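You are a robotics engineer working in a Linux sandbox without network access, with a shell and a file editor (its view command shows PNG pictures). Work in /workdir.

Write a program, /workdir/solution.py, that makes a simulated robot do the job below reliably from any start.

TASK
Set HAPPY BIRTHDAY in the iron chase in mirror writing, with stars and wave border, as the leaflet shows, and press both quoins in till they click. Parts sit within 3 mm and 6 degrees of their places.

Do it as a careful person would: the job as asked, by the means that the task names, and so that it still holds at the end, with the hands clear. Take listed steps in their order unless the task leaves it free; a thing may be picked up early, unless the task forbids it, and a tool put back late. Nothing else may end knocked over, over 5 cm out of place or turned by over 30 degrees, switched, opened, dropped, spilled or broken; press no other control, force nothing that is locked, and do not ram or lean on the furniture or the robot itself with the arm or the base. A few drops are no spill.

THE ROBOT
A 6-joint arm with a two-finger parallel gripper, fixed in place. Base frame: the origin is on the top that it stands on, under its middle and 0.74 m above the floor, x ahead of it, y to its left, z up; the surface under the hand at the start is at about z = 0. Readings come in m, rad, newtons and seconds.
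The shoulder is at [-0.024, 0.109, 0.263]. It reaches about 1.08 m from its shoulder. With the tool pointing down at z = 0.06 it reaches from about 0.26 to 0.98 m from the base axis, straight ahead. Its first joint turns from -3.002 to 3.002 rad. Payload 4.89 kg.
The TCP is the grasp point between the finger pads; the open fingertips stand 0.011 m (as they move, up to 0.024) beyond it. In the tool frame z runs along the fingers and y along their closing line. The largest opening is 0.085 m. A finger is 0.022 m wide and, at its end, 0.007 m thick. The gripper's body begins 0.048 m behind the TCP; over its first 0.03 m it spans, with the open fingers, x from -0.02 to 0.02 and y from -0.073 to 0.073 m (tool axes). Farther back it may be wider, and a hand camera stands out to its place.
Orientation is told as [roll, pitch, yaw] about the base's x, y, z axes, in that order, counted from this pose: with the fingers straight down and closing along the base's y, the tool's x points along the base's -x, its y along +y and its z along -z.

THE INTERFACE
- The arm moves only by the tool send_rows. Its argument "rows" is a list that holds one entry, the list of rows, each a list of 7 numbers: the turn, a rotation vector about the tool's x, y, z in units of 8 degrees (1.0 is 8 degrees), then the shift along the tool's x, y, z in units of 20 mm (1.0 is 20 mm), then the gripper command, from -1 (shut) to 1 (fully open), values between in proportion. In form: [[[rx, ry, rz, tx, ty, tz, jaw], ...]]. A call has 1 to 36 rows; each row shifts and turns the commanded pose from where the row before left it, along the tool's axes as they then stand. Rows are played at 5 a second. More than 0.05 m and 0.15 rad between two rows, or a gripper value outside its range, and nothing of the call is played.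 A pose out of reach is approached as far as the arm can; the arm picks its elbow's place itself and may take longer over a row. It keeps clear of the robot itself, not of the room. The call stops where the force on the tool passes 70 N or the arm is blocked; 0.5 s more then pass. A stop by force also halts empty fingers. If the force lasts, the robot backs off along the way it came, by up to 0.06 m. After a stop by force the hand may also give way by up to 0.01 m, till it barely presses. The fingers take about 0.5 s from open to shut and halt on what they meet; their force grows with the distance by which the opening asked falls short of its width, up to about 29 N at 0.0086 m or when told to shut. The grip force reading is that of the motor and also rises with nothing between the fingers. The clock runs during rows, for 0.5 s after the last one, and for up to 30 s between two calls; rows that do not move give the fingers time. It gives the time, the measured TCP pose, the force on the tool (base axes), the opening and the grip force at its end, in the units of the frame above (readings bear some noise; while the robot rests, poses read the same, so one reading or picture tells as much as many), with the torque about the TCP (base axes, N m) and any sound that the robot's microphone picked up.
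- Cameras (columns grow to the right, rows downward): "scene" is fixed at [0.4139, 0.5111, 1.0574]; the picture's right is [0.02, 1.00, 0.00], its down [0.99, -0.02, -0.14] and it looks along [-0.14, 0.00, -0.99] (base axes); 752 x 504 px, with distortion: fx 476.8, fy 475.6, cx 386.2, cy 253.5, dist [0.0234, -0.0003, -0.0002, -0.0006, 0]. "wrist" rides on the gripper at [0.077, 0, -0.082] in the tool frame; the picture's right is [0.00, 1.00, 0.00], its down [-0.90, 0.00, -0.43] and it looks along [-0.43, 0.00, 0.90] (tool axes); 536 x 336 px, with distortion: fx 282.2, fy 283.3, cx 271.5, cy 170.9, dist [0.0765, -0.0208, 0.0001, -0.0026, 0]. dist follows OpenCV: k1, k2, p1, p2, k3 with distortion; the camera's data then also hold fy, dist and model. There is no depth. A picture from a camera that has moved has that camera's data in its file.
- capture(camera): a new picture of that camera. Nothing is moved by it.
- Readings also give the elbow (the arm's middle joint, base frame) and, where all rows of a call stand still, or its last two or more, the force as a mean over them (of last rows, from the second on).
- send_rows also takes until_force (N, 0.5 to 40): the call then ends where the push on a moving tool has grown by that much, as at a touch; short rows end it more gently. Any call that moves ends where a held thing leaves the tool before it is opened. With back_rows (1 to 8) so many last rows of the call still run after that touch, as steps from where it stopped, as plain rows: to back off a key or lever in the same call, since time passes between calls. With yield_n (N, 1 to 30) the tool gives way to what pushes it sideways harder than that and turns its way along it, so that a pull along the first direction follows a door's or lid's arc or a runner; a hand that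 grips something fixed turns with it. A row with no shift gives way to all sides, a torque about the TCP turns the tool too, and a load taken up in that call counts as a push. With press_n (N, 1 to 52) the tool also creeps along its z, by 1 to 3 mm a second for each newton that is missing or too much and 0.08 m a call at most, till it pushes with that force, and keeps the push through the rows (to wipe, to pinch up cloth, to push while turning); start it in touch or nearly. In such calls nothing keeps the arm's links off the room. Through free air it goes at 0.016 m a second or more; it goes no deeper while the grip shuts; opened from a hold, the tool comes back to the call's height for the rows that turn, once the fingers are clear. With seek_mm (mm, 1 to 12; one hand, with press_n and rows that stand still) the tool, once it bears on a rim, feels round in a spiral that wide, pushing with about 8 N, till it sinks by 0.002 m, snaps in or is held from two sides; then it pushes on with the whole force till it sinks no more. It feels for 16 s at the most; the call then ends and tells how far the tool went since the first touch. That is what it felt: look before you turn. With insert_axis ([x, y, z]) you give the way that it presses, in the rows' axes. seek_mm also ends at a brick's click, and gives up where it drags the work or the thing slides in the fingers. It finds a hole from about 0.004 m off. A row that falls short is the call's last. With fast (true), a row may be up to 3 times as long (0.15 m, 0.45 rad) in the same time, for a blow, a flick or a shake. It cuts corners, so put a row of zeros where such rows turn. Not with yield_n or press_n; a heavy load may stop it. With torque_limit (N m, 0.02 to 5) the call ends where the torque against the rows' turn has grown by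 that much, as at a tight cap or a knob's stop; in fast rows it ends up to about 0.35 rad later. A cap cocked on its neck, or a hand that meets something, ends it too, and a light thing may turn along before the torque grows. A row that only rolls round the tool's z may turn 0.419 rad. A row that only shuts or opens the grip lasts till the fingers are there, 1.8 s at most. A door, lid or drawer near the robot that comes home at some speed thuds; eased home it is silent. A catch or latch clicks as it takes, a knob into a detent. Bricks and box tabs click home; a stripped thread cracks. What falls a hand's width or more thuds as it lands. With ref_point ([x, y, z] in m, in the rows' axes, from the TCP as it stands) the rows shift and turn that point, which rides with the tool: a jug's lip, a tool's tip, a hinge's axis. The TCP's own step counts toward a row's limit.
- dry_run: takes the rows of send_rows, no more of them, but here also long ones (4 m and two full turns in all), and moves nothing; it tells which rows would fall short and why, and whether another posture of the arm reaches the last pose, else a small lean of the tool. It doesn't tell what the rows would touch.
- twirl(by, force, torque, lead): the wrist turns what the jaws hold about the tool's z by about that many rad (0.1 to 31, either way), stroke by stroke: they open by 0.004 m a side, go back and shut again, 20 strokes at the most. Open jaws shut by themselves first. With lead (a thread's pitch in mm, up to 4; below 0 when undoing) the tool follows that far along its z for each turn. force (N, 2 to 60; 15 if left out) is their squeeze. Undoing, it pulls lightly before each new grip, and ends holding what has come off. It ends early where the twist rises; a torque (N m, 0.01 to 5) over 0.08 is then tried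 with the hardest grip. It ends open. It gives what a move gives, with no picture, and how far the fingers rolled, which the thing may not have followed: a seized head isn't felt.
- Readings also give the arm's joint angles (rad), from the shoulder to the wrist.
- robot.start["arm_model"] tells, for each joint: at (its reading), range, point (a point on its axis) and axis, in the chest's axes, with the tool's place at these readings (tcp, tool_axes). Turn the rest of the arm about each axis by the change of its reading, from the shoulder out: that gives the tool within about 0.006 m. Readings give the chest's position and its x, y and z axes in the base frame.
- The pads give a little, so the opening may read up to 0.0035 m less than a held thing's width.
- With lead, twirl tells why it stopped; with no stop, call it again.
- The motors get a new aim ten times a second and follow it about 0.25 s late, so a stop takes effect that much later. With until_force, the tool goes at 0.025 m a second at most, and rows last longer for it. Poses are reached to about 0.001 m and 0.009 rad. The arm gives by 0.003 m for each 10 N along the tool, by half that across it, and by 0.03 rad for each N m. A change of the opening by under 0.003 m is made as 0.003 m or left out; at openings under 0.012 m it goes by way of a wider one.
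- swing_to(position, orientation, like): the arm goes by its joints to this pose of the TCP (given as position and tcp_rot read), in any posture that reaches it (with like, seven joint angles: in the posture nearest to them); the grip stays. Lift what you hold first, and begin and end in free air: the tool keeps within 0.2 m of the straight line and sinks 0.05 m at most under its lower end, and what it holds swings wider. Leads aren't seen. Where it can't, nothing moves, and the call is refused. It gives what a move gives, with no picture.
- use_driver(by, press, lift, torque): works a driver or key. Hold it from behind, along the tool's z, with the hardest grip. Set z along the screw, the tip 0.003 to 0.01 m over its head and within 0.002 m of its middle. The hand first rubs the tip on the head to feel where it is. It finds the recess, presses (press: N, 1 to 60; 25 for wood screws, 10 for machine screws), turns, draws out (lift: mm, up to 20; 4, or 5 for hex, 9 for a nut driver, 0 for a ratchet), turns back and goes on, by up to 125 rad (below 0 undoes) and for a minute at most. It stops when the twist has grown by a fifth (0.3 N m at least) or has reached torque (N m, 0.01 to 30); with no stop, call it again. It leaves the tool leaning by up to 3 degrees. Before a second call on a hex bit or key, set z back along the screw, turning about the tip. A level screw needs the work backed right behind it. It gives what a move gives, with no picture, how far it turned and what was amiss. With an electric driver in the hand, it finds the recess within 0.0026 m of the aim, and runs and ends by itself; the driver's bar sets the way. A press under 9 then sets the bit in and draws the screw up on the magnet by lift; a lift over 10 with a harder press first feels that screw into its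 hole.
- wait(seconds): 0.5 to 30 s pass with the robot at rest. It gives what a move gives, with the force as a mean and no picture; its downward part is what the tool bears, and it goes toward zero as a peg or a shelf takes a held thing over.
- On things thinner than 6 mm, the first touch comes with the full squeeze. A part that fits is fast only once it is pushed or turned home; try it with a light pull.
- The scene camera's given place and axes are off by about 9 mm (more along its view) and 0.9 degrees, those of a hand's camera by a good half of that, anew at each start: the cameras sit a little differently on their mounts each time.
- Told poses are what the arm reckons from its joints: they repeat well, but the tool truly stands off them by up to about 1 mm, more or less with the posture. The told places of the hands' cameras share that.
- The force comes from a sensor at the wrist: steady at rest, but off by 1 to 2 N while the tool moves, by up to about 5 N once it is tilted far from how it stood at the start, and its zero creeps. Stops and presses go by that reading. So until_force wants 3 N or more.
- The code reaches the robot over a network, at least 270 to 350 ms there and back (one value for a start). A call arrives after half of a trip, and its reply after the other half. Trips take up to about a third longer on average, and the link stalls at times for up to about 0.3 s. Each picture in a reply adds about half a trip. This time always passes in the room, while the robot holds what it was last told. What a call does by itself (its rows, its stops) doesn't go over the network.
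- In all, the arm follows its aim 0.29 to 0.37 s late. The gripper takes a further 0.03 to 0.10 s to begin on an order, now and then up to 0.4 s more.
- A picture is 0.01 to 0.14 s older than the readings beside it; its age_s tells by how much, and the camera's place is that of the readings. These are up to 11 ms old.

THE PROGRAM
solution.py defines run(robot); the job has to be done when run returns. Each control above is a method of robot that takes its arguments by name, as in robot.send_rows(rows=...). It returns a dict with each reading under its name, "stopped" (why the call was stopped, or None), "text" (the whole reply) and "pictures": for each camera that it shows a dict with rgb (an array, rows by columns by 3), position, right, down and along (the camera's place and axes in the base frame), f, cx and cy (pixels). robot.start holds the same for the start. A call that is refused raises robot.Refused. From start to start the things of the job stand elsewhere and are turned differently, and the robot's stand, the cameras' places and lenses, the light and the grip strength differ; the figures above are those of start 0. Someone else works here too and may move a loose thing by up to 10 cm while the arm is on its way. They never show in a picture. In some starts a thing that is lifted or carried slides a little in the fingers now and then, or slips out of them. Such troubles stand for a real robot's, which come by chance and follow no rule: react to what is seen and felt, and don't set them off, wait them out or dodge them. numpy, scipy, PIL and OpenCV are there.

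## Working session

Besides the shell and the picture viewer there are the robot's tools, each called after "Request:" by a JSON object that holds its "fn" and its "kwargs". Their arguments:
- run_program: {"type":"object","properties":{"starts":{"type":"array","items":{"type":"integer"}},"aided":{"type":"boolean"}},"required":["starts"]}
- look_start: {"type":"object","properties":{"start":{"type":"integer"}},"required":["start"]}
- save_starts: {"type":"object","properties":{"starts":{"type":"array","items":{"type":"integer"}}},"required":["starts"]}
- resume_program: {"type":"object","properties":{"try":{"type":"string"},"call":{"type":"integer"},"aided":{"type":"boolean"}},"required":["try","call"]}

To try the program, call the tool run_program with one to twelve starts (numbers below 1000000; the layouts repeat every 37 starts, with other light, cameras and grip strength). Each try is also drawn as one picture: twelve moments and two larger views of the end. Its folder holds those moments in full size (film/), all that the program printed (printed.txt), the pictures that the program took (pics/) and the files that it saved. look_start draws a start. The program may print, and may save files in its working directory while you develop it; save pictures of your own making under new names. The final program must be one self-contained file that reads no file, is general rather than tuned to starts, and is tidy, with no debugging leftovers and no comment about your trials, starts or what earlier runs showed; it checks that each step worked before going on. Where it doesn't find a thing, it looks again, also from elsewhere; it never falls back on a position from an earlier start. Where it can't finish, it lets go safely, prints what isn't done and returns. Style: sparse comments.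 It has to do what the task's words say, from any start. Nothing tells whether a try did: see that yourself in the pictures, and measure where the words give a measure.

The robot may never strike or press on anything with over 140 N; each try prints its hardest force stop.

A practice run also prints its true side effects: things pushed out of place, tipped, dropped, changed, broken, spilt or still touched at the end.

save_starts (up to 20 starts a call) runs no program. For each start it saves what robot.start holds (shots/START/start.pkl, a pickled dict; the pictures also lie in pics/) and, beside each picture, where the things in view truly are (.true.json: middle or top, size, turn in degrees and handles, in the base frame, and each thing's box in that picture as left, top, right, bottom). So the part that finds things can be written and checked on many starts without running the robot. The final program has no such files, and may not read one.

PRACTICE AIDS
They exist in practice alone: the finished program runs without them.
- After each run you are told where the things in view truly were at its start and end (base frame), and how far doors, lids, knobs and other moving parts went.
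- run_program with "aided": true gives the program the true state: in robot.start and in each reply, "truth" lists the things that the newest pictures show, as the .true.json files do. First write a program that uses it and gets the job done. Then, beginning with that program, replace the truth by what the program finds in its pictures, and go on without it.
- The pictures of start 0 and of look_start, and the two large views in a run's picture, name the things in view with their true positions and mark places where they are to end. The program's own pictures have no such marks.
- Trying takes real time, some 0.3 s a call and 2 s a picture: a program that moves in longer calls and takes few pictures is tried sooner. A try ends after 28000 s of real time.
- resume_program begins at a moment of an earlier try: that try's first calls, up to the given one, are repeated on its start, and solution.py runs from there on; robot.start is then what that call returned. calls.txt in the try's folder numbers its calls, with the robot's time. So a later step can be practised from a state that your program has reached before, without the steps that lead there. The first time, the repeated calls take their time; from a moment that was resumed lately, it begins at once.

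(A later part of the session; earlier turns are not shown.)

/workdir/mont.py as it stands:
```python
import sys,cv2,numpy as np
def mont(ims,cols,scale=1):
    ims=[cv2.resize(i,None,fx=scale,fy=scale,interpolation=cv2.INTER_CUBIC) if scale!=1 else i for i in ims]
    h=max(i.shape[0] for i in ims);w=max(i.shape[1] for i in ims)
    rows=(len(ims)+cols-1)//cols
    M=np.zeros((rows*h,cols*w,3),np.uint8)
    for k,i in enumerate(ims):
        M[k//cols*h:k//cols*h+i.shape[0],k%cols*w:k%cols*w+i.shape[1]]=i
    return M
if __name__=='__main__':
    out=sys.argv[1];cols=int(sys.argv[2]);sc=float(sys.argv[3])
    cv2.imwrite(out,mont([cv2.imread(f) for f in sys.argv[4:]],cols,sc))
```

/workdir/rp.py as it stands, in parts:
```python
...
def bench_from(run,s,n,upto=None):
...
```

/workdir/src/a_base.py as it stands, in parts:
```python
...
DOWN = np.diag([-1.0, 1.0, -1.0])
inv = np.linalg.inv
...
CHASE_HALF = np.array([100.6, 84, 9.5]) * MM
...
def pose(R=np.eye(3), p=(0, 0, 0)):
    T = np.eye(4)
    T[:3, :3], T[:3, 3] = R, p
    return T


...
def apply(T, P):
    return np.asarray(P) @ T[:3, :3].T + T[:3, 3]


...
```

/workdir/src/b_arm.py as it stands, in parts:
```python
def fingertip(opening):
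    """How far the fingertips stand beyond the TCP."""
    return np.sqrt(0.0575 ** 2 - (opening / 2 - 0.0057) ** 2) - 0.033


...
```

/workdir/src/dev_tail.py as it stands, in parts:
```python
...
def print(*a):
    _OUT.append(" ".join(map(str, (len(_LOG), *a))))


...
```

```bash
cd /workdir; cat src/g_plan.py
```

```text
HOVER = 0.055
HALF_TURN = pose(turn(EZ, np.pi))


class Slot:
    """A part's place in the chase's frame."""

    def __init__(self, kind, channel, x):
        self.kind, self.channel = kind, channel
        self.seat = pose(p=(x, CHANNELS[channel][:, 1].mean(), FLOOR + kind.half[2]))


def forme():
    """The slots in the order of work. In mirror writing each line begins at the right."""
    slots, quoins, end = [], [], CHANNELS[0][:, 0].max()
    for channel, line in enumerate(("*HAPPY*", "BIRTHDAY")):
        edge = end
        for letter in line:
            slots.append(Slot(TYPE[letter], channel, edge - TYPE[letter].half[0]))
            edge -= 2 * TYPE[letter].half[0]
        quoins.append(Slot(QUOIN, channel, (edge - end) / 2))
    return slots + [Slot(WAVE, 2, 0)] + quoins


class Grasp:
    """A tool pose in the part's frame, with the part's width between the fingers."""

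    def __init__(self, tool, width, margin=0.006):
        self.tool, self.width, self.opening = tool, width, width + 2 * margin


def hover(T):
    """The pose from which open fingers come beside a part: from above, or from behind if it is a tall one."""
    raised = np.array(T)
    raised[..., :3, 3] += HOVER * np.where(T[..., 2:3, 3] > 0.055, -T[..., :3, 2], unit(EZ - T[..., 2:3, 1] * T[..., :3, 1]))
    return raised


def as_balls(half, T):
    P = lattice(*[np.linspace(-h, h, int(h / 0.012) + 2) for h in half])
    return np.c_[apply(T, P), np.zeros(len(P))]


def displacement(half, a, b):
    return norm(apply(a, corners(half)) - apply(b, corners(half)), axis=1).max()


def headroom(part, tools, width, up):
    """How far the hand stays above the part's lowest point when that direction of the part is up."""
    balls = hand_balls(width)
    heights = (up @ tools[:, :3, :3]) @ balls[:, :3].T + (tools[:, :3, 3] @ up)[:, None] - balls[:, 3]
    return heights.min(1) + np.abs(up) @ part.half


def one_per_turn(poses, costs):
    """The index of the cheapest pose of each orientation, the cheapest first; infinite costs are left out."""
    best = {}
    for k in np.argsort(costs)[:np.isfinite(costs).sum()]:
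        best.setdefault(poses[k][:3, :3].tobytes(), k)
    return list(best.values())


def turns_to_upright(kind, up):
    if up[2] or (kind is WAVE and up[1]):
        return 0 if up[2] > 0 else 2
    return 1


@cache
def grasps(kind, axis):
    """Tool poses that close along the axis and cover enough of the part, with a cost for each."""
    low, high = np.r_[-kind.half[:2], kind.flank.min() if axis == 0 else -kind.half[2]], np.r_[kind.half[:2], kind.flank.max()]
    face = lattice(*[(0,) if k == axis else np.arange(low[k] + 0.001, high[k], 0.002) for k in range(3)])
    tips = lattice(*[(0,) if k == axis else np.linspace(-h - 0.002, h + 0.002, 19) for k, h in enumerate(kind.half)])
    y, tools, costs = np.eye(3)[axis], [], []
    for angle in np.arange(0, 360, 10) * DEG:
        z = turn(y, angle) @ np.roll(y, 1)
        x = np.cross(y, z)
        offset = face - tips[:, None]
        covered = (np.abs(offset @ x) < 0.011) & (np.abs(offset @ z + 0.015) < 0.015)
        area = covered.sum(1) * 4
        lever = norm(covered @ face, axis=1) / np.maximum(covered.sum(1), 1)
        for k in np.flatnonzero((area > 55) & (lever < 0.036)):
            T = pose(np.c_[x, y, z], tips[k] - z * fingertip(2 * kind.half[axis]))
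            tools += [T, T @ HALF_TURN]
            costs += [300 / min(area[k], 260) + lever[k] / 0.03 + (axis == 2) * 0.5] * 2
    return np.array(tools), np.array(costs)


class Planner:
    """Chooses how to take a part, and where to put it down if it cannot go straight into the chase."""

    def __init__(self, bench):
        self.bench, self.arm = bench, bench.arm

    def obstacles(self, part):
        return [self.bench.board.box, *self.bench.chase.bars, *self.bench.boxes(part)]

    def room_for(self, tools, grasp, boxes):
        """The hand's least clearance while it comes down to the poses and shuts."""
        gap = self.arm.clearance(tools, grasp.width, boxes)
        for share in (0, 0.3, 1):
            free = gap > 0
            if free.any():
                raised = tools[free] + share * (hover(tools[free]) - tools[free])
                gap[free] = np.minimum(gap[free], self.arm.clearance(raised, grasp.opening, boxes))
        return gap

    def setting_grasps(self, kind, slot):
        """Grasps from above that leave the part's right side free and can reach the slot, if one is given."""
        width, found = 2 * kind.half[1], []
        for pitch in np.array([0, -10, 10, -20, 20]) * DEG:
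            tip = np.array([0 if kind is WAVE else kind.half[0] - 0.013, 0, kind.half[2] - 0.0095 + 0.011 * abs(pitch)])
            for roll in (0, np.pi):
                R = turn(EY, pitch) @ turn(EZ, roll) @ DOWN
                tool = pose(R, tip - R[:, 2] * fingertip(width))
                put = self.bench.chase.pose @ slot.seat @ tool if slot else None
                if not slot or self.arm.clearance([put, hover(put)], width).min() > 0.002:
                    found += [Grasp(tool, width, margin) for margin in (0.006, 0.003)]
            if found:
                break
        return found

    def setting_grasp(self, part, slot):
        """The best grasp that takes the part straight to the slot, or None; a part may count as turned round."""
        options = []
        for T in (part.pose, part.pose @ HALF_TURN) if part.kind in (TYPE["I"], QUOIN, WAVE) else (part.pose,):
            for grasp in self.setting_grasps(part.kind, slot):
                ends = np.array([T, self.bench.chase.pose @ slot.seat]) @ grasp.tool
                if self.room_for(ends[:1], grasp, self.obstacles(part))[0] > 0.002:
                    roll = np.ptp(self.arm.model.solve(ends)[0][:, 5])
                    options.append((self.arm.effort(ends)[0] + roll + 10 * (grasp.opening < grasp.width + 0.01), grasp, T))
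        if not options:
            return None
        _, grasp, part.pose = min(options, key=lambda option: option[0])
        return grasp

    def pickups(self, part, T, up):
        """For each direction the best grasp that takes the part at the pose T and can land it with its axis up upward."""
        options = []
        for axis in range(3):
            width = 2 * part.half[axis]
            if up[axis] or abs(T[2, axis]) > 0.6 or width > 0.06:
                continue
            tools, costs = grasps(part.kind, axis)
            lean, landing_lean = -tools[:, :3, 2] @ T[2, :3], -tools[:, :3, 2] @ up
            keep = (lean > 0.3) & (landing_lean > 0.3)
            tools, costs = tools[keep], (costs + 2 * (1 - lean) + 2 * (1 - landing_lean))[keep]
            above = headroom(part, tools, width, up)
            keep = (above > 0.002) & (headroom(part, tools, width, T[2, :3]) > 0.0015)
            tools, costs, above = tools[keep], costs[keep], above[keep]
            if not keep.any():
                continue
            for margin in (0.006, 0.003):
                taken, jaws = T @ tools, Grasp(None, width, margin)
                gap = self.room_for(taken, jaws, self.obstacles(part))
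                gap[self.arm.clearance(taken, jaws.opening, [(T, part.half)]) < 0.001] = 0
                gap[self.arm.clearance(hover(taken), jaws.opening, [(T, part.half)]) < 0.008] = 0
                total = costs + 0.1 * self.arm.effort(taken) + (margin < 0.006)
                total += np.maximum(0.004 - gap, 0) / 0.002 + np.maximum(0.004 - above, 0) / 0.002
                options += [(total[k], Grasp(tools[k], width, margin)) for k in np.flatnonzero(gap > 0.0015)]
        return [options[k][1] for k in one_per_turn([grasp.tool for _, grasp in options], [c for c, _ in options])]

    def landings(self, part, up):
        """Free, level places for the part with its axis up upward, with a cost for each."""
        bench = self.bench
        spots = lattice(np.arange(-0.3, 0.35, 0.03), np.arange(-0.3, 0.11, 0.03), (0,))
        places = apply(bench.board.pose, spots)
        turns = np.array([turn(EZ, a) @ align(up, EZ) for a in np.arange(0, 360, 30) * DEG])
        reach = norm(places[:, :2] - self.arm.model.origin[:2], axis=1)
        levels = bench.level(places)
        poses = np.array([resting(part.kind, R, p, level) for p, level in zip(places, levels) for R in turns])
        cost = np.repeat(3 * norm(places - bench.chase.place, axis=1) + 20 * (reach - 0.58) ** 2 + (levels == 0), len(turns))
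        halo = as_balls((part.half + 0.015) * (up == 0), np.eye(4))[:, :3]
        P = halo @ poses[:, :3, :3].transpose(0, 2, 1) + poses[:, None, :3, 3]
        level = bench.level(P)
        P[..., 2] = 0.015
        gap = np.min([box_distance(body, P).min(1) for body in [bench.chase.box, *bench.boxes(part), *self.arm.STAND]], 0)
        keep = (np.ptp(level, axis=1) == 0) & (gap > 0.012)
        return poses[keep], (cost + np.maximum(0.04 - gap, 0) / 0.015)[keep]

    def transfers(self, part, T, up, slot):
        """Yields grasps, each with a pose in which it can put the part down; an upright part can be set from there."""
        options = self.pickups(part, T, up)
        if not options:
            return
        boxes, (poses, cost) = self.obstacles(part), self.landings(part, up)
        if up[2] > 0:
            free = np.zeros(len(poses), bool)
            for grasp in self.setting_grasps(part.kind, slot)[::2]:
                taken = poses @ grasp.tool
                free |= (self.room_for(taken, grasp, boxes) > 0.005) & (self.arm.clearance(hover(taken), grasp.opening) > 0.02)
            poses, cost = poses[free], cost[free]
        for grasp in options if len(poses) else ():
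            put = poses @ grasp.tool
            good = self.arm.clearance(hover(put), grasp.opening, boxes, 0.02) > 0.012
            good &= self.arm.clearance(put, grasp.width, boxes) > 0.0015
            good &= self.arm.clearance(put, grasp.width + 0.008, boxes) > 0.0015
            q = self.arm.model.solve(np.array([T @ grasp.tool, *put]))[0]
            total = cost + 0.2 * np.abs(q[1:] - q[0]).max(1) + 2 * np.maximum(np.abs(q[1:, 5]) - 2.6, 0)
            for k in one_per_turn(poses, np.where(good, total, np.inf))[::2]:
                if self.arm.clearance([hover(put[k])], grasp.opening, [(poses[k], part.half)]) > 0.009:
                    yield grasp, poses[k]

    def transfer(self, part, slot, T=None, moves=4):
        """The first grasp and landing of a way to get the part upright and free to be set; None if there is none."""
        T = part.pose if T is None else T
        now = Part(part.kind, T).up
        turns = turns_to_upright(part.kind, now)
        ups = [[EZ], [EZ], [EX, -EX]][turns]
        for up in ups + [now] * (0 < turns < moves):
            for grasp, landing in islice(self.transfers(part, T, up, slot), 10):
                if up[2] > 0 or self.transfer(part, slot, landing, turns_to_upright(part.kind, up)):
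                    return grasp, landing
        return None

    def pushers(self, part, way, reach):
        """Tool poses in which the shut fingertips stand a little behind the part, the most upright first."""
        side, bottom = np.cross(EZ, way), part.place[2] - np.abs(part.pose[2, :3]) @ part.half
        heading = turn(EZ, np.arctan2(way[1], way[0])) @ DOWN
        leans = sorted(lattice((0, -15, 15, -30, 30), (0, -15, 15, -30, 30)) * DEG, key=norm)
        turns = np.array([turn(way, a) @ turn(side, b) @ turn(EZ, k * np.pi / 2) @ heading for a, b in leans for k in range(4)])
        tips = lattice((-0.011, 0.011), (-0.007, 0.007), (fingertip(0),)) @ turns.transpose(0, 2, 1)
        places = (part.place - way * (reach + 0.008)) * (1, 1, 0) - (tips.mean(1) @ side)[:, None] * side
        places -= (tips @ way).max(1)[:, None] * way + tips[..., 2].min(1)[:, None] * EZ
        heights = [h for h in bottom + np.array([0.004, 0.008, 0.012]) if h < 2 * part.place[2] - bottom - 0.004]
        return np.array([pose(R, p + EZ * h) for R, p in zip(turns, places) for h in heights])

    def shove(self, part, slot):
        """The ends of a push that brings the part to where it can be taken, or None."""
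        T, boxes = part.pose, self.obstacles(part)
        body = as_balls(part.half - 0.002, T)[:, :3]
        ways = [(unit(T[:3, k] * (s, s, 0)), part.half[k]) for k in range(3) for s in (1, -1) if abs(T[2, k]) < 0.6]
        for length in (0.03, 0.05, 0.08, 0.12, 0.16, 0.21, 0.26, 0.31, 0.37):
            for way, reach in ways:
                track = np.linspace(0, length, int(length / 0.01) + 1)[:, None] * way
                if min(box_distance(other, body + track[:, None]).min() for other in boxes + self.arm.room + self.arm.STAND) < -0.001:
                    continue
                if np.ptp(self.bench.level(part.place + track)) > 0:
                    continue
                tools = self.pushers(part, way, reach)
                tools = tools[self.room_for(tools, Grasp(None, 0, 0), [part.box, *boxes]) > 0.002]
                for d in track + way * 0.008:
                    if len(tools):
                        tools = tools[self.arm.clearance([shifted(tool, d) for tool in tools], 0, boxes) > 0.002]
                if len(tools) and self.transfer(part, slot, shifted(T, way * (length - 0.015))):
                    return tools[0], shifted(tools[0], way * (length + 0.008))
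        return None
```

```bash
cd /workdir; cat src/h_job.py src/dev_tail.py rp.py t_plan2.py
```

```text
class Compositor:
    """Carries out the job, slot by slot."""

    def __init__(self, robot):
        self.arm = Arm(robot)
        self.bench = Bench(self.arm)
        self.planner = Planner(self.bench)
        self.slots = forme()
        self.held = self.grasp = self.in_hand = None
        self.focus, self.proofed = None, False

    @property
    def empty(self):
        return [slot for slot in self.slots if slot not in self.bench.placed]

    @property
    def unlocked(self):
        return [slot for slot in self.slots if slot.kind is QUOIN and slot.channel not in self.bench.locked]

    @property
    def gripping(self):
        return self.held is not None and abs(self.arm.opening - self.grasp.width) < 0.005

    def touched(self, path, **options):
        """Follows the path; tells whether a touch ended the move."""
        stopped = self.arm.follow(path, **options)
        if stopped and any(reason in stopped for reason in ("left the tool", "blocked", "out of reach")):
            raise Trouble(stopped)
        return bool(stopped)

    def feel(self, goal, force, step=0.001):
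        return self.touched(self.arm.line(self.arm.aim, goal, step), until_force=force)

    def rise(self):
        self.touched(self.arm.line(self.arm.aim, hover(self.arm.aim), 0.015))

    def take(self, part, grasp):
        """Picks the part up; gives False if a last look shows that the plan has to be made anew."""
        arm, bench, planned = self.arm, self.bench, part.pose
        self.focus = part.place
        arm.travel(hover(planned @ grasp.tool), bench.boxes(), grasp.opening)
        ok = bench.confirm(part, [bench.snap()])
        log("confirm", part.kind.name, ok, bench.last_seen, untwist(inv(planned) @ bench.last_seen.pose))
        if not ok and not bench.confirm(part, bench.look(part.place)):
            bench.loose.remove(part)
            raise Trouble(f"'{part.kind.name}' is not where it was")
        if displacement(part.half, part.pose, planned) > 0.004:
            return False
        goal = part.pose @ grasp.tool
        if not ok:
            arm.travel(hover(goal), bench.boxes(), grasp.opening)
        bench.loose.remove(part)
        self.touched([hover(goal), *arm.line(hover(goal), goal, 0.005)], until_force=8)
        if norm((arm.tool - goal)[:3, 3]) > 0.003:
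            raise Trouble("the fingers met something")
        in_hand = inv(arm.tool) @ part.pose
        arm.grip(0)
        log("grip", arm.opening, grasp.width, untwist(inv(goal) @ arm.tool))
        if not -0.0045 < arm.opening - grasp.width < 0.0045:
            arm.grip(max(grasp.opening, arm.opening + 0.008))
            raise Trouble(f"'{part.kind.name}' is not between the fingers as planned")
        R, p = in_hand[:3, :3], in_hand[:3, 3]
        closing = R[:, np.abs(R[1]).argmax()]
        self.held, self.grasp, grasp.width = part, grasp, arm.opening
        self.hold(pose(align(closing * np.sign(closing[1]), EY) @ R, p * (1, 0, 1)))
        self.rise()
        return True

    def hold(self, in_hand):
        self.in_hand, self.arm.load = in_hand, as_balls(self.held.half, in_hand)

    def inspect(self):
        """Pictures the held part, and notes it if it has slid between the fingers."""
        view, tool, part = self.bench.snap(), self.arm.tool, self.held
        if not self.gripping:
            raise Trouble("the held thing left the tool")
        seen = Part(part.kind, tool @ self.in_hand, [view])
        seen.fit((12, 10, 7, 5, 3, 2, 2), (0.002, 0.1, 0.002, 0.003, 0.001, 0.003), tool[:3, :3])
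        slid = departure(inv(tool) @ seen.pose, self.in_hand)
        log("inspect", seen.shown(), seen, slid)
        if seen.shown() and (norm(slid[3:]) > 0.004 or abs(slid[1]) > (0.03 if part.kind is WAVE else 0.12)):
            self.hold(nudged(self.in_hand, slid * (0, 1, 0, 1, 0, 1)))
            log("SLID")
        return view

    def let_go(self):
        T = self.arm.tool @ self.in_hand
        self.held, self.arm.load = None, np.zeros((0, 4))
        self.arm.grip(self.grasp.width + 0.008)
        self.rise()
        return T

    def put_down(self, landing):
        arm, bench, part = self.arm, self.bench, self.held
        arm.travel(hover(landing @ inv(self.in_hand)), bench.boxes())
        self.inspect()
        self.focus, goal = landing[:3, 3], landing @ inv(self.in_hand)
        self.touched([hover(goal), *arm.line(hover(goal), shifted(goal, 0.007 * EZ), 0.005)], until_force=8)
        if (arm.tool - goal)[2, 3] > 0.011:
            raise Trouble("something is in the way of putting a part down")
        self.feel(shifted(goal, -0.006 * EZ), 3)
        T = self.let_go()
        long = T[:3, int(part.kind is not WAVE)]
        if part.kind is WAVE and abs(long[2]) > 0.9:
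            part.pose, part.flat = resting(WAVE, landing[:3, :3], T[:3, 3], float(bench.level(T[:3, 3]))), True
        else:
            bench.views = []
            part = bench.study(T[:3, 3], np.arctan2(long[1], long[0]), part.kind is WAVE)
        log("staged", part, part and part.up, untwist(inv(landing) @ T))
        if part is None:
            raise Trouble("a part is not where it was put down")
        part.staged = True
        bench.loose.append(part)

    def push(self, part, start, end):
        """Pushes the part along with the shut fingertips, then finds it again."""
        arm, bench = self.arm, self.bench
        self.focus = part.place
        arm.travel(hover(start), bench.boxes(), 0)
        bench.loose.remove(part)
        if self.feel(start, 6, 0.005):
            raise Trouble("the fingers met something")
        hit = self.feel(end, 6, 0.005)
        way = (arm.tool - start)[:3, 3]
        log("pushed", hit, way)
        self.touched([shifted(arm.aim, -0.004 * unit(way))])
        self.rise()
        self.focus = part.place + way
        bench.search(self.focus)

    def steer(self, goal, normal):
        """Trims the hand's place across the normal till it reads as the goal does."""
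        arm = self.arm
        for _ in range(3):
            miss = (goal - arm.tool)[:3, 3]
            miss -= normal * (miss @ normal)
            if norm(miss) < 0.001 and abs(miss @ self.bench.chase.pose[:3, 1]) < 0.0003:
                break
            self.touched([shifted(arm.aim, 0.8 * miss)])

    def offset(self, slot, point=(0, 0, 0)):
        """How far a point of the held part is from where it belongs, in the chase's axes."""
        return apply(inv(self.bench.chase.pose @ slot.seat) @ self.arm.tool @ self.in_hand, point) - point

    def sink(self, slot, height, point):
        """Lowers the held part till the point is that far above its place, feeling for the channel on the way."""
        arm, normal = self.arm, self.bench.chase.pose[:3, 2]
        for force in (4, 8):
            if self.offset(slot, point)[2] > height + 0.003:
                hit = self.feel(shifted(arm.aim, normal * (height - self.offset(slot, point)[2])), force)
                log("sink", force, hit, self.offset(slot, point), arm.state["force"])
        if self.offset(slot, point)[2] > DEPTH - 0.0035:
            self.touched([arm.aim] * 3, press_n=8, seek_mm=3, insert_axis=list(-normal @ arm.aim[:3, :3]))
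            log("seek", str(arm.state["stopped"])[:40], self.offset(slot, point))
        return self.offset(slot, point)[2] < DEPTH - 0.0035

    def slide(self, slot):
        """Slides the held part to the right till it touches."""
        right = self.bench.chase.pose[:3, 0]
        for force in (3, 6):
            hit = self.feel(shifted(self.arm.aim, right * (0.002 - self.offset(slot)[0])), force)
            log("slide", hit, self.offset(slot), np.round(self.arm.state["force"] @ self.bench.chase.pose[:3, :3], 1).tolist())
            if self.offset(slot)[0] > -0.0015:
                break

    def insert(self, slot):
        """Lowers the held part a little left of its place and slides it home; the wave goes in right end first."""
        arm, bench, kind = self.arm, self.bench, slot.kind
        tip = np.array([1, 0, -1]) * kind.half
        lead = pose(p=(-0.005 * (kind is not QUOIN), 0, 0))

        def tilted(degrees):
            return pose(p=tip) @ pose(turn(EY, degrees * DEG * (kind is WAVE))) @ pose(p=-tip)

        def held_at(height):
            return bench.chase.pose @ slot.seat @ pose(p=EZ * height) @ lead @ tilted(4) @ inv(self.in_hand)

        for _ in range(3):
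            arm.travel(held_at(0.04), bench.boxes())
            self.focus = bench.chase.place
            view = self.inspect()
            slid = departure(self.in_hand, inv(self.grasp.tool))
            if norm(slid[3:]) > 0.009 or norm(slid[:3]) > 0.2:
                raise Trouble(f"'{kind.name}' has slid between the fingers")
            before = bench.chase.pose
            found = bench.follow_chase([view], [(arm.tool @ self.in_hand, kind.half)])
            log("chase", bench.last_chase, untwist(inv(before) @ bench.chase.pose))
            if not found and not bench.follow_chase(bench.look(bench.chase.place, distance=0.22)):
                raise Trouble("the chase is not where it was")
            if not found:
                arm.travel(held_at(0.04), bench.boxes())
            normal, brink = bench.chase.pose[:3, 2], held_at(DEPTH + 0.004)
            self.touched([held_at(0.035), *arm.line(held_at(0.035), brink, 0.005)], until_force=7)
            log("brink", bool(arm.state["stopped"]), self.offset(slot, tip))
            if self.offset(slot, tip)[2] < DEPTH + 0.008:
                self.steer(brink, normal)
                if self.sink(slot, 0.004 if kind is WAVE else -0.001, tip):
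                    break
            self.touched(arm.line(arm.aim, shifted(arm.aim, 0.03 * normal), 0.01))
        else:
            raise Trouble(f"'{kind.name}' does not go into its channel")
        if kind is WAVE:
            self.slide(slot)
            start = arm.aim @ self.in_hand
            hit = self.touched([start @ tilted(-a) @ inv(self.in_hand) for a in np.linspace(0, 4, 13)], until_force=8)
            log("level", hit, self.offset(slot, tip), self.offset(slot, tip * (-1, 1, 1)), arm.state["moment"])
            self.feel(shifted(arm.aim, -normal * (self.offset(slot)[2] + 0.002)), 8)
            log("down", self.offset(slot, tip), self.offset(slot, tip * (-1, 1, 1)), arm.state["moment"])
        elif kind is not QUOIN:
            self.touched([shifted(arm.aim, normal * 0.0015)])
            self.slide(slot)
        part, self.proofed = self.held, False
        self.let_go()
        part.pose, bench.placed[slot] = bench.chase.pose @ slot.seat, part
        view = bench.snap()
        bench.follow_chase([view])
        ok = bench.seated(slot, [view])
        log("seated", kind.name, ok, bench.last_seen, bench.last_miss, bench.last_chase)
        if not ok and not bench.checked_closely(slot):
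            del bench.placed[slot]
            raise Trouble(f"'{kind.name}' does not sit in its place")

    def press(self, slot):
        """Presses the quoin in with the shut fingertips till it clicks."""
        arm, bench = self.arm, self.bench
        self.focus, clicks = bench.chase.place, arm.clicks
        top = bench.chase.pose @ slot.seat @ pose(p=(-0.001, 0, QUOIN.half[2] + 0.01))
        turns = lattice((0, -12, 12), (0, -12, 12), (90, -90)) * DEG
        tools = np.array([top @ pose(turn(EX, a) @ turn(EY, b) @ turn(EZ, c) @ DOWN) for a, b, c in turns])
        tools = tools @ pose(p=-EZ * fingertip(0))
        blocked = np.minimum(arm.clearance(tools, 0), arm.clearance(hover(tools), 0)) < 0.002
        goal = tools[(arm.effort(tools) + 100 * blocked + 60 * norm(turns[:, :2], axis=1)).argmin()]
        arm.travel(hover(goal), bench.boxes(), 0)
        if not self.feel(goal, 8, 0.005):
            self.steer(goal, top[:3, 2])
            self.feel(shifted(arm.aim, -0.014 * top[:3, 2]), 6)
        for force in (25, 35, 45):
            self.touched([arm.aim] * 8, press_n=force)
            log("press", force, apply(inv(bench.chase.pose @ slot.seat), apply(arm.tool, EZ * fingertip(0))), arm.state["force"])
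            if arm.clicks > clicks:
                bench.locked.add(slot.channel)
                break
        self.rise()
        if slot.channel not in bench.locked:
            raise Trouble("the quoin did not click")

    def shift(self, part):
        """Moves the part to a free place, turning it toward upright; else pushes it, or makes room round it."""
        wanted = {slot.kind: slot for slot in reversed(self.empty)}
        others = [other for other in self.bench.loose if (other.kind in wanted or other.kind in UNREAD) and not other.staged]
        for mover in [part, *sorted(set(others) - {part}, key=lambda other: norm(other.place - part.place))[:3]]:
            plan = self.planner.transfer(mover, wanted.get(mover.kind))
            if plan:
                grasp, landing = plan
                log("shift", mover, mover.pose[2, :3], apply(inv(self.bench.board.pose), mover.place), "lean", -(mover.pose @ grasp.tool)[2, 2], -(landing @ grasp.tool)[2, 2], "to", landing[2, :3], apply(inv(self.bench.board.pose), landing[:3, 3]))
                if self.take(mover, grasp):
                    self.put_down(landing)
                return
            plan = mover is part and self.planner.shove(part, wanted.get(part.kind))
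            if plan:
                log("shove", part, part.pose[2, :3], apply(inv(self.bench.board.pose), part.place))
                self.push(part, *plan)
                return
        part.sure, self.focus = False, part.place
        raise Trouble(f"'{part.kind.name}' cannot be taken where it lies")

    def fill(self, slot):
        """Takes the next step toward filling the slot."""
        bench = self.bench
        fitting = [part for part in bench.loose if part.kind is slot.kind]
        if not fitting and slot.kind in TYPE.values():
            fitting = [part for part in bench.loose if part.kind in UNREAD]
        if not fitting:
            self.focus = None
            raise Trouble(f"'{slot.kind.name}' is not found")
        fitting.sort(key=lambda part: (not part.staged, norm(part.place - bench.chase.place)))
        for part in fitting:
            grasp = part.kind is slot.kind and part.up[2] > 0 and self.planner.setting_grasp(part, slot)
            if grasp:
                if self.take(part, grasp):
                    self.insert(slot)
                return
        self.shift(fitting[0])

    def step(self):
        bench = self.bench
        strays = [part for part in bench.loose if part.kind is not CLUTTER and bench.level(part.place) > 0.012]
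        if strays and self.empty:
            self.shift(min(strays, key=lambda part: part.place @ bench.chase.pose[:3, 0]))
        elif self.empty:
            self.fill(self.empty[0])
        elif not self.proofed:
            bench.search(bench.chase.place)
            self.proofed = True
        else:
            self.press(self.unlocked[0])

    def lift_clear(self):
        arm = self.arm
        if not self.gripping:
            self.held, arm.load = None, np.zeros((0, 4))
        height = arm.aim[2, 3]
        if height < 0.06 or (height < 0.16 and arm.clearance([hover(arm.aim)], arm.opening) > 0.002):
            self.rise()

    def free_hand(self):
        if self.gripping:
            arm, part = self.arm, self.held
            poses, cost = self.planner.landings(part, self.held.up)
            put, boxes = poses @ inv(self.in_hand), self.planner.obstacles(part)
            cost += 100 * (np.minimum(arm.clearance(put, self.grasp.opening, boxes), arm.clearance(hover(put), self.grasp.opening, boxes)) < 0.001)
            self.put_down(poses[(cost + 0.2 * arm.effort(put)).argmin()])

    def recover(self, everywhere):
        """Finds out afresh how things stand, and ends with an empty hand."""
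        self.lift_clear()
        if everywhere or self.focus is None:
            self.bench.survey()
        else:
            self.bench.search(self.focus)
        for part in self.bench.loose:
            log("part", part, apply(inv(self.bench.board.pose), part.place), part.pose[2, :3])
        self.free_hand()

    def work(self):
        """Goes on as long as it gets further."""
        best, idle, lost = 0, 0, True
        while idle < 36 and (self.empty or self.unlocked):
            try:
                if lost:
                    self.recover(idle > 18)
                else:
                    self.step()
                idle, lost = idle + 1, False
            except (Trouble, self.arm.robot.Refused) as trouble:
                print("Looking again:", trouble)
                log("trouble", self.arm.state["time"])
                if self.held and not self.gripping:
                    self.focus = self.arm.tool[:3, 3]
                idle, lost = idle + 3, True
            done = len(self.bench.placed) + len(self.bench.locked)
            if done > best:
                best, idle = done, 0

    def retire(self):
        """Lets go, lifts the hand clear and tells what is not done."""
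        arm, bench = self.arm, self.bench
        try:
            self.lift_clear()
            self.free_hand()
        except (Trouble, arm.robot.Refused):
            if self.gripping:
                arm.move(shifted(arm.aim, -EZ * arm.aim[2, 3]), 0.003, until_force=4)
                self.let_go()
        if bench.surveyed:
            views = bench.look(bench.chase.place, distance=0.22)
            if bench.follow_chase(views):
                for slot in list(bench.placed):
                    if bench.seated(slot, views) is False and not bench.checked_closely(slot):
                        del bench.placed[slot]
                    log("final", slot.kind.name, bench.last_seen, bench.last_miss)
        for slot in self.empty:
            print(f"Not done: '{slot.kind.name}' is not set in line {slot.channel + 1}.")
        for slot in self.unlocked:
            print(f"Not done: the quoin of line {slot.channel + 1} is not pressed in.")
        if not self.empty and not self.unlocked:
            print("The forme is set, and both quoins have clicked.")


def run(robot):
    job = Compositor(robot)
    try:
        job.work()
    finally:
        job.retire()


# ---- development wrapper ----
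import pickle, time, traceback
np.set_printoptions(precision=1, suppress=True, linewidth=200)
_job = run
_LOG = []


def _fmt(x):
    if isinstance(x, Part):
        like = f" L{x.likeness():.2f}" if x.kind.glyph and x.views else ""
        return f"<{x.kind.name}{round(x.half[0]*2e3) if x.kind.name=='?' else ''} e{x.edges:.2f}{like} v{len(x.views)}{' sure'*bool(x.sure)}{' flat'*bool(x.flat)} {getattr(x,'note',[])[:4] or ''}>"
    if isinstance(x, np.ndarray):
        return str(x * 1e3) if np.abs(x).max() < 1.01 else str(x)
    if isinstance(x, float):
        return f"{x*1e3:.1f}m" if abs(x) < 0.1 else f"{x:.2f}"
    return str(x)


_OUT = []
_print = print


def print(*a):
    _OUT.append(" ".join(map(str, (len(_LOG), *a))))


def log(*a):
    print(*map(_fmt, a))


class _Spy:
    def __init__(self, robot):
        self._r, self.start, self.Refused = robot, robot.start, robot.Refused

    def __getattr__(self, name):
        def call(**k):
            r = getattr(self._r, name)(**k)
            _LOG.append((name, k, r))
            if r.get("heard"):
                log("HEARD", r["heard"])
            return r
        return call


def run(robot):
    t0 = time.process_time()
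    try:
        _job(_Spy(robot))
    except Exception:
        print(traceback.format_exc())
    print("time", [r["time"] for *_, r in _LOG if "time" in r][-1], "cpu", round(time.process_time() - t0), "calls", len(_LOG), "pictures", sum(n == "capture" for n, *_ in _LOG))
    open("out.txt", "w").write("\n".join(_OUT))
    _print(sum("Looking again" in x for x in _OUT), "troubles;", *_OUT[-2:])
    if type(robot).__name__ != "Replay":
        for _, _, r in _LOG:
            for p in r.get("pictures", {}).values():
                p.pop("rgb")
        pickle.dump((robot.start, _LOG), open("log.pkl", "wb"))
# replay of a logged run: feeds logged replies to the current code until a call differs / index n
exec(open('/workdir/ex.py').read())
import builtins
def log(*a): pass
class Stop(Exception): pass
class Replay:
    class Refused(Exception): pass
    def __init__(s,run,st,n):
        s.start,s.L=rl(run,st); s.i=0; s.n=n
    def __getattr__(s,name):
        def call(**k):
            if s.i>=s.n: raise Stop()
            n,kk,r=s.L[s.i]
            if n!=name: print('DIFF',s.i,n,name); raise Stop()
            if n=='send_rows' and (np.shape(k['rows'])!=np.shape(kk['rows']) or np.abs(np.array(k['rows'])-kk['rows']).max()>0.05): print('DIFF rows',s.i); raise Stop()
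            s.i+=1; return r
        return call
def replay(run,st,n):
    r=Replay(run,st,n); job=Compositor(r)
    try: job.work()
    except Stop: pass
    return job,r
def keep(job,name):
    job.arm.robot=None
    pickle.dump(job,open('/tmp/'+name+'.pkl','wb'))
class Dummy:
    class Refused(Exception): pass
    def __init__(s,st): s.start=st
def bench_from(run,s,n,upto=None):
    st=pickle.load(open(f'shots/{s%37}/start.pkl','rb'));arm=Arm(Dummy(st));b=Bench(arm)
    P={k:picture(f) for k,f in pics(run,s).items() if k<=n}
    b.board=Board(find_board(P[1]))
    def view(p):
        t=View(p,b.optics).told@inv(b.mount);return View(p,b.optics,(t,0.085))
    b.all={k:view(p) for k,p in P.items() if k>1};b.view=view
    V=b.views=[v for k,v in b.all.items() if k<=(upto or n)]
    b.board.views=V
    learn_colours(V,b.optics,b.board.pose)
    calibrate(V,b.optics,[b.board],(40,40,40,30,30,20,20,12,12,8,8,5))
    b.chase=find_chase(V,b.board.pose)
    calibrate(V,b.optics,[b.board,b.chase],(6,5,4,3,3,2,2))
    arm.room=room_boxes(b.board.pose,find_leaflet(V,b.board.pose));b.surveyed=True
    return b
exec(open('/workdir/ex.py').read())
class R:pass
def world(s):
    st=pickle.load(open(f'shots/{s}/start.pkl','rb'));r=R();r.start=st;arm=Arm(r);b=Bench(arm);T={}
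    for c in('scene','wrist'):
        for t in json.load(open(f'shots/{s}/pics/000_{c}.true.json'))['things']:T[(t['name'],tuple(t['centre']))]=t
    C=pickle.load(open('cal_b.pkl','rb'))
    b.board=Board(C[s][0]);L=Leaflet(b.board.pose);L.pose=pickle.load(open('cal_l.pkl','rb'))[s];L.edges=1;arm.room=room_boxes(b.board.pose,L)
    b.chase=Chase(C[s][1],[])
    for n,x,y in(('S',-.165,-.085),('N',.165,-.02),('E',.222,-.02)):b.loose.append(Part(TYPE[n],b.board.pose@pose(p=(x,y,.016))))
    return arm,b,Planner(b)
def sample(b,rng):
    while 1:
        kind=[TYPE['I'],TYPE['D'],TYPE['*'],QUOIN,QUOIN,WAVE][rng.integers(6)]
        R=[np.eye(3),np.eye(3),turn(EY,np.pi/2),turn(EY,-np.pi/2),turn(EY,np.pi),turn(EX,np.pi/2)][rng.integers(6)] if kind is not WAVE else turn(EX,np.pi/2*rng.choice([0,0,1,3,2]))
        gap=rng.random()<.25
        p=apply(b.board.pose,(rng.uniform(-.4,.4),rng.uniform(.15,.17) if gap else rng.uniform(-.27,.18),0))
        a=heading_of(b.board.pose)+(rng.integers(4)*np.pi/2 if gap else rng.uniform(0,7))
        T=resting(kind,turn(EZ,a)@R,p,float(b.level(p)));P=apply(T,lattice(*[np.linspace(-h,h,int(h/.004)+2) for h in kind.half]))
        if b.level(p)>.02 or min(box_distance(x,P).min() for x in[b.board.box,b.chase.box,*b.boxes(),*b.arm.room,*b.arm.STAND])<-.0005:continue
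        return Part(kind,T)
if __name__=='__main__':
  n=f=0;tt=[]
  for s in map(int,sys.argv[2:]):
    arm,b,pl=world(s);rng=np.random.default_rng(s)
    for i in range(int(sys.argv[1])):
        part=sample(b,rng);b.loose.append(part);t0=time.time()
        sl=[x for x in forme() if x.kind is part.kind][0];ok=(part.up[2]>0 and pl.setting_grasp(part,sl)) or pl.transfer(part,sl);how=''
        if not ok and hasattr(pl,'shove'):how='shove' if pl.shove(part,sl) else 'STUCK'
        tt.append(time.time()-t0);n+=1
        if not ok:
            f+=1;q=inv(b.board.pose)@part.pose
            print(s,part.kind.name,'up',part.up.astype(int),'at',(q[:3,3]*1e3).round(),'long',round(np.degrees(np.arctan2(*q[1::-1,int(part.kind is not WAVE)])))%180,'reach',round(norm(part.place[:2]-arm.model.origin[:2]),2),'chase',round(box_distance(b.chase.box,part.place)*1e3),round(tt[-1],1),how)
        b.loose.remove(part)
  print(f,'of',n,np.percentile(tt,[50,90,100]))
```

```bash
cd /workdir; export OMP_NUM_THREADS=1; cat ex.py; cat > t15.py <<'E'
exec(open('/workdir/rp.py').read())
b=bench_from('013',25,47)
T=pose(Rotation.from_euler("xyz",[-0.002,-0.522,1.044]).as_matrix()@DOWN,[0.179,0.7308,0.0432])
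x,y,z=CHASE_HALF
E=np.vstack([np.c_[np.linspace(-x,x,400),np.full(400,s*y),np.full(400,z)] for s in(1,-1)]+[np.c_[np.full(400,s*x),np.linspace(-y,y,400),np.full(400,z)] for s in(1,-1)])
P=apply(inv(T)@b.chase.pose,E)
m=(np.abs(P[:,0])<.02)&(np.abs(P[:,1])<.07)&(P[:,2]>-.06)&(P[:,2]<.04)
print('tip',fingertip(.04))
Q=P[m][::6]; print(np.round(np.c_[Q[:,0],np.abs(Q[:,1])-.02,fingertip(.04)-Q[:,2]]*1e3,1))
E
python3 t15.py; grep -n "met something" -B6 -A3 runs/013_start25/out.txt | head -60
```

```text
import sys,glob,os,time
os.chdir('/workdir')
exec(''.join(open('src/'+f).read() for f in sorted(os.listdir('src')) if f[1]=='_'))
import pickle
from mont import mont
def save(n,im): cv2.imwrite('v/'+n+'.png',np.ascontiguousarray(im[...,::-1]) if im.ndim==3 else im)
def load(s,run='010'): return pickle.load(open(f'runs/{run}_start{s}/log.pkl','rb'))
S10=(2,4,5,6,8,22,25,31)
def tool_of(state): return pose(Rotation.from_euler("xyz", state["tcp_rot"]).as_matrix() @ DOWN, state["position"])
def yaw(T): return np.degrees(np.arctan2(T[1,0],T[0,0]))
np.set_printoptions(precision=3,suppress=True,linewidth=150)
def overlay(v,body,size=None,scale=2,name=None):
    im=v.rgb if name is None else np.dstack([cv2.normalize(getattr(v,name),None,0,255,cv2.NORM_MINMAX).astype(np.uint8)]*3)
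    im=cv2.resize(im,None,fx=scale,fy=scale,interpolation=cv2.INTER_CUBIC)
    for b in body if isinstance(body,list) else [body]:
        for o in ([b.kind.outline]+([b.kind.glyph] if b.kind.glyph else []) if hasattr(b,'kind') else [b.OUTLINE]+([b.RIMS] if hasattr(b,'RIMS') else [])):
            P,_,_=o.visible(b.pose,v)
            for u in (v.project(P)+.5)*scale-.5:cv2.circle(im,tuple(u.round().astype(int)),0,(0,255,0),-1)
    if size:
        c=(v.project(b.place)*scale).astype(int);im=cv2.getRectSubPix(im,(size[0]*scale,size[1]*scale),(float(c[0]),float(c[1])))
    return im
import json
def pics(run,s):
    d=f'runs/{run}_start{s}';F=sorted(f for f in glob.glob(d+'/pics/*.png') if not os.path.basename(f).startswith('000_'))
    F.sort(key=lambda f:int(os.path.basename(f).split('_')[0]))
    N=[int(l.split()[0]) for l in open(d+'/calls.txt') if 'capture' in l]
    return dict(zip(N,F))
def picture(f): return dict(json.load(open(f[:-3]+'json')),rgb=cv2.imread(f)[...,::-1].copy())
def rl(run,s):
    st,L=pickle.load(open(f'runs/{run}_start{s}/log.pkl','rb'));P=pics(run,s)
    for i,(n,k,r) in enumerate(L):
        if n=='capture':r['pictures'][k['camera']]['rgb']=cv2.imread(P[i+1])[...,::-1].copy()
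    return st,L
def view_at(L,i,o):
    a=[r for n,k,r in L[:i] if 'position' in r][-1]
    return View(L[i][2]['pictures']['wrist'],o,(tool_of(a),a['opening']))
tip 0.022693446652187005
[[19.9  7.5 15.3]
 [17.4  8.3 13.8]
 [14.9  9.1 12.4]
 [12.3  9.9 10.9]
 [ 9.8 10.6  9.4]
 [ 7.3 11.4  8. ]
 [ 4.7 12.2  6.5]
 [ 2.2 13.   5.1]
 [-0.3 13.7  3.6]
 [ 7.5 47.9  8.1]
 [ 6.9 45.5  7.8]
 [ 6.4 43.   7.5]
 [ 5.8 40.6  7.2]
 [ 5.3 38.1  6.8]
 [ 4.7 35.7  6.5]
 [ 4.1 33.3  6.2]
 [ 3.6 30.8  5.9]
 [ 3.  28.4  5.5]
 [ 2.5 25.9  5.2]
 [ 1.9 23.5  4.9]
 [ 1.3 21.1  4.6]
 [ 0.8 18.6  4.2]
 [ 0.2 16.2  3.9]
 [-0.3 13.7  3.6]]
117-230 confirm B True <B e0.90 L0.97 v1 flat > [ 0.   0.  -8.9 -0.1 -0.1 -0. ]
118-232 grip 16.5m 17.0m [ 5.  -2.  -0.9 -0.2  0.  -0.1]
119-235 inspect True <B e0.45 L0.80 v1 > [ 0.2 32.5  0.1 -1.7  0.7  1.2]
120-241 staged <B e0.86 L0.98 v1 sure flat > [   0.    0. 1000.] [ 1.  -2.   3.8 -0.3  0.5  0.1]
121-241 shift <quoin e0.69 v5 sure flat [0.72, 0.63, 0.55, 0.51]> [1000.   -0.    0.] [98.1 82.1 13.5] lean 0.87 0.50 to [   0.    0. 1000.] [  30.  -300.     6.5]
122-243 confirm quoin True <quoin e0.90 v1 flat > [ 1.  -0.   0.  -0.  -0.1  1. ]
123:244 Looking again: the fingers met something
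124-244 trouble 670.00
125-269 part <wave e0.24 L0.00 v3 sure flat [0.42, 0.42, 0.32, 0.29]> [ 20.2 164.9   4. ] [   0. 1000.    0.]
126-269 part <quoin e0.68 v3 sure flat [0.75, 0.65, 0.57, 0.33]> [-186.1   51.3   13.5] [-1000.    -0.    -0.]
--
136-269 part <Y e0.87 L0.98 v1 sure flat > [ 120.9 -210.6    7. ] [  -0.    0. 1000.]
137-269 part <B e0.86 L0.97 v1 sure flat > [-118.2   91.4   16. ] [   0.   -0. 1000.]
138-269 part <quoin e0.66 v3 sure flat [0.74, 0.63, 0.48, 0.38]> [98.1 82.1 13.5] [1000.   -0.    0.]
139-269 part <H e0.64 L0.93 v5 flat > [-150.8  106.8   16. ] [   0.   -0. 1000.]
140-269 shift <quoin e0.66 v3 sure flat [0.74, 0.63, 0.48, 0.38]> [1000.   -0.    0.] [98.1 82.1 13.5] lean 0.87 0.50 to [   0.    0. 1000.] [  30.  -300.     6.5]
141-271 confirm quoin True <quoin e0.82 v1 flat > [ 0.1 -0.  -0.  -0.   0.1  1. ]
142:272 Looking again: the fingers met something
143-272 trouble 853.10
144-287 part <wave e0.24 L0.00 v3 sure flat [0.42, 0.42, 0.32, 0.29]> [ 20.1 164.9   4. ] [   0. 1000.    0.]
145-287 part <quoin e0.68 v3 sure flat [0.75, 0.65, 0.57, 0.33]> [-186.1   51.3   13.5] [-1000.    -0.    -0.]
--
155-287 part <Y e0.87 L0.98 v1 sure flat > [ 120.9 -210.6    7. ] [  -0.    0. 1000.]
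156-287 part <B e0.86 L0.98 v1 sure flat > [-118.4   91.1   16. ] [  -0.   -0. 1000.]
157-287 part <H e0.64 L0.93 v5 flat > [-150.8  106.8   16. ] [   0.   -0. 1000.]
158-287 part <quoin e0.67 v3 sure flat [0.75, 0.65, 0.52, 0.42]> [98.2 82.3 13.5] [1000.    0.   -0.]
159-287 shift <quoin e0.67 v3 sure flat [0.75, 0.65, 0.52, 0.42]> [1000.    0.   -0.] [98.2 82.3 13.5] lean 0.87 0.50 to [   0.    0. 1000.] [  30.  -300.     6.5]
160-289 confirm quoin True <quoin e0.81 v1 flat > [ 2.7  0.  -0.   0.  -0.3  1.2]
161:290 Looking again: the fingers met something
162-290 trouble 934.60
163-347 part <wave e0.24 L0.00 v3 sure flat [0.42, 0.42, 0.32, 0.29]> [ 19.5 164.6   4. ] [   0. 1000.    0.]
164-347 part <quoin e0.68 v3 sure flat [0.75, 0.65, 0.57, 0.33]> [-186.2   50.9   13.5] [-1000.    -0.    -0.]
--
174-347 part <Y e0.87 L0.96 v1 sure flat > [ 121.  -210.7    7. ] [  -0.   -0. 1000.]
175-347 part <B e0.86 L0.98 v1 sure flat > [-118.9   91.1   16. ] [  -0.   -0. 1000.]
176-347 part <quoin e0.63 v5 sure flat [0.7, 0.57, 0.46, 0.3]> [98.  82.  13.5] [1000.   -0.   -0.]
177-347 part <H e0.66 L0.94 v5 flat > [-150.8  106.7   16. ] [   0.   -0. 1000.]
178-347 shift <quoin e0.63 v5 sure flat [0.7, 0.57, 0.46, 0.3]> [1000.   -0.   -0.] [98.  82.  13.5] lean 0.87 0.50 to [   0.    0. 1000.] [  30.  -300.     6.5]
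179-349 confirm quoin True <quoin e0.78 v1 flat > [ 3.6 -0.   0.  -0.  -0.1  0.7]
180:350 Looking again: the fingers met something
181-350 trouble 1151.00
182-403 part <wave e0.24 L0.00 v3 sure flat [0.42, 0.42, 0.32, 0.29]> [ 19.3 164.7   4. ] [   0. 1000.    0.]
183-403 part <quoin e0.68 v3 sure flat [0.75, 0.65, 0.57, 0.33]> [-186.3   50.8   13.5] [-1000.    -0.    -0.]
--
193-403 part <Y e0.87 L0.97 v1 sure flat > [ 120.9 -210.8    7. ] [  -0.   -0. 1000.]
194-403 part <B e0.86 L0.97 v1 sure flat > [-119.    90.9   16. ] [  -0.   -0. 1000.]
195-403 part <quoin e0.71 v3 sure flat [0.72, 0.62, 0.48, 0.34]> [98.1 82.  13.5] [1000.   -0.    0.]
196-403 part <H e0.61 L0.91 v5 flat > [-151.   106.8   16. ] [   0.    0. 1000.]
197-403 shift <quoin e0.71 v3 sure flat [0.72, 0.62, 0.48, 0.34]> [1000.   -0.    0.] [98.1 82.  13.5] lean 0.87 0.50 to [   0.    0. 1000.] [  30.  -300.     6.5]
198-405 confirm quoin True <quoin e0.79 v1 flat > [-0.   0.   0.   0.   0.1  1.2]
199:406 Looking again: the fingers met something
200-406 trouble 1359.90
201-459 part <wave e0.24 L0.00 v3 sure flat [0.42, 0.42, 0.32, 0.29]> [ 19.3 164.8   4. ] [   0. 1000.    0.]
202-459 part <quoin e0.68 v3 sure flat [0.75, 0.65, 0.57, 0.33]> [-186.3   50.9   13.5] [-1000.    -0.    -0.]
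--
212-459 part <Y e0.87 L0.98 v1 sure flat > [ 120.9 -210.9    7. ] [  -0.   -0. 1000.]
213-459 part <B e0.86 L0.97 v1 sure flat > [-118.9   91.1   16. ] [  -0.   -0. 1000.]
214-459 part <quoin e0.71 v3 sure flat [0.74, 0.64, 0.49, 0.4]> [98.1 82.1 13.5] [1000.   -0.    0.]
215-459 part <H e0.62 L0.94 v5 flat > [-151.1  106.7   16. ] [   0.   -0. 1000.]
216-459 shift <quoin e0.71 v3 sure flat [0.74, 0.64, 0.49, 0.4]> [1000.   -0.    0.] [98.1 82.1 13.5] lean 0.87 0.50 to [   0.    0. 1000.] [  30.  -300.     6.5]
```

```bash
cd /workdir; for s in 0 2 4 5 15 25 27 31 34; do echo "== $s"; grep -h "Looking again\|SLID\|^[0-9]* time" runs/013_start$s/out.txt | cut -c1-110 | awk '{k=$0; sub(/^[0-9]+ /,"",k); c[k]++; if(c[k]==1){o[++n]=k; f[k]=$1}} END{for(i=1;i<=n;i++)print f[o[i]],c[o[i]]"x",o[i]}'; done; grep -n "<\*" runs/013_start25/out.txt | head -30 | cut -c1-170
```

```text
== 0
281 1x Looking again: 'H' is not found
476 1x Looking again: stopped in row 4: the held thing left the tool; the commanded pose is now the measured one
527 1x time 1427.2 cpu 169 calls 527 pictures 149
== 2
377 8x Looking again: 'H' is not found
611 1x time 1738.6 cpu 431 calls 611 pictures 210
== 4
485 1x time 1373.4 cpu 158 calls 485 pictures 125
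== 5
469 1x SLID
500 1x time 1414.5 cpu 170 calls 500 pictures 132
== 15
11 3x Looking again: the chase is not found
25 7x Looking again: no free path
93 1x time 728.4 cpu 1690 calls 93 pictures 44
== 25
176 1x Looking again: '*' is not between the fingers as planned
244 7x Looking again: the fingers met something
574 1x time 1901.0 cpu 336 calls 574 pictures 233
== 27
119 1x Looking again: stopped in row 4: the held thing left the tool; the commanded pose is now the measured one
349 9x Looking again: 'H' is not found
647 1x time 1740.8 cpu 227 calls 647 pictures 245
== 31
127 1x Looking again: stopped in row 7: the held thing left the tool; the commanded pose is now the measured one
415 12x Looking again: out of reach
429 1x time 1176.3 cpu 161 calls 429 pictures 118
== 34
146 1x Looking again: 'P' is not between the fingers as planned
177 1x Looking again: stopped in row 7: the held thing left the tool; the commanded pose is now the measured one
376 1x SLID
576 1x time 1622.7 cpu 174 calls 576 pictures 154
5:73 part <* e0.55 L0.94 v5 sure flat > [-293.7   86.8   16. ] [  -0.   -0. 1000.]
18:73 part <* e0.57 L0.91 v3 sure > [378.4 -30.3  13. ] [ 156.7 -370.1  915.7]
21:75 confirm * True <* e0.78 L0.98 v1 flat > [ 0.   0.   4.3  0.  -0.  -0. ]
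23:80 inspect True <* e0.52 L0.87 v1 > [ 0.1 23.1 -0.1  1.  -1.   0.6]
30:89 seated * True <* e0.55 L0.94 v1 > [13.6 -7.5 12.1  0.5 -0.2  0.3] [51.9 69.2]
82:171 shift <* e0.57 L0.91 v3 sure > [ 156.7 -370.1  915.7] [378.4 -30.3  13. ] lean 0.87 0.64 to [   0.    0. 1000.] [-270.   90.   16.]
83:173 confirm * True <* e0.55 L0.97 v1 > [23.3 15.5 -2.1 -0.8  0.1  0.1]
100:189 part <* e0.56 L0.97 v2 sure flat > [460.2  -6.1   7. ] [   0.    0. 1000.]
133:269 part <* e0.56 L0.97 v2 sure flat > [460.2  -6.1   7. ] [   0.    0. 1000.]
152:287 part <* e0.56 L0.97 v2 sure flat > [460.2  -6.1   7. ] [   0.    0. 1000.]
171:347 part <* e0.56 L0.95 v2 sure flat > [460.5  -6.5   7. ] [  -0.    0. 1000.]
190:403 part <* e0.56 L0.91 v2 sure flat > [460.9  -6.4   7. ] [  -0.    0. 1000.]
209:459 part <* e0.56 L0.94 v2 sure flat > [460.6  -6.4   7. ] [  -0.    0. 1000.]
228:515 part <* e0.56 L0.93 v2 sure flat > [460.7  -6.2   7. ] [  -0.    0. 1000.]
247:571 part <* e0.56 L0.95 v2 sure flat > [460.5  -6.4   7. ] [  -0.    0. 1000.]
254:574 final * <* e0.71 L0.97 v1 > [ 6.4 -3.2 -2.4 -0.7  1.1  0.1]
```

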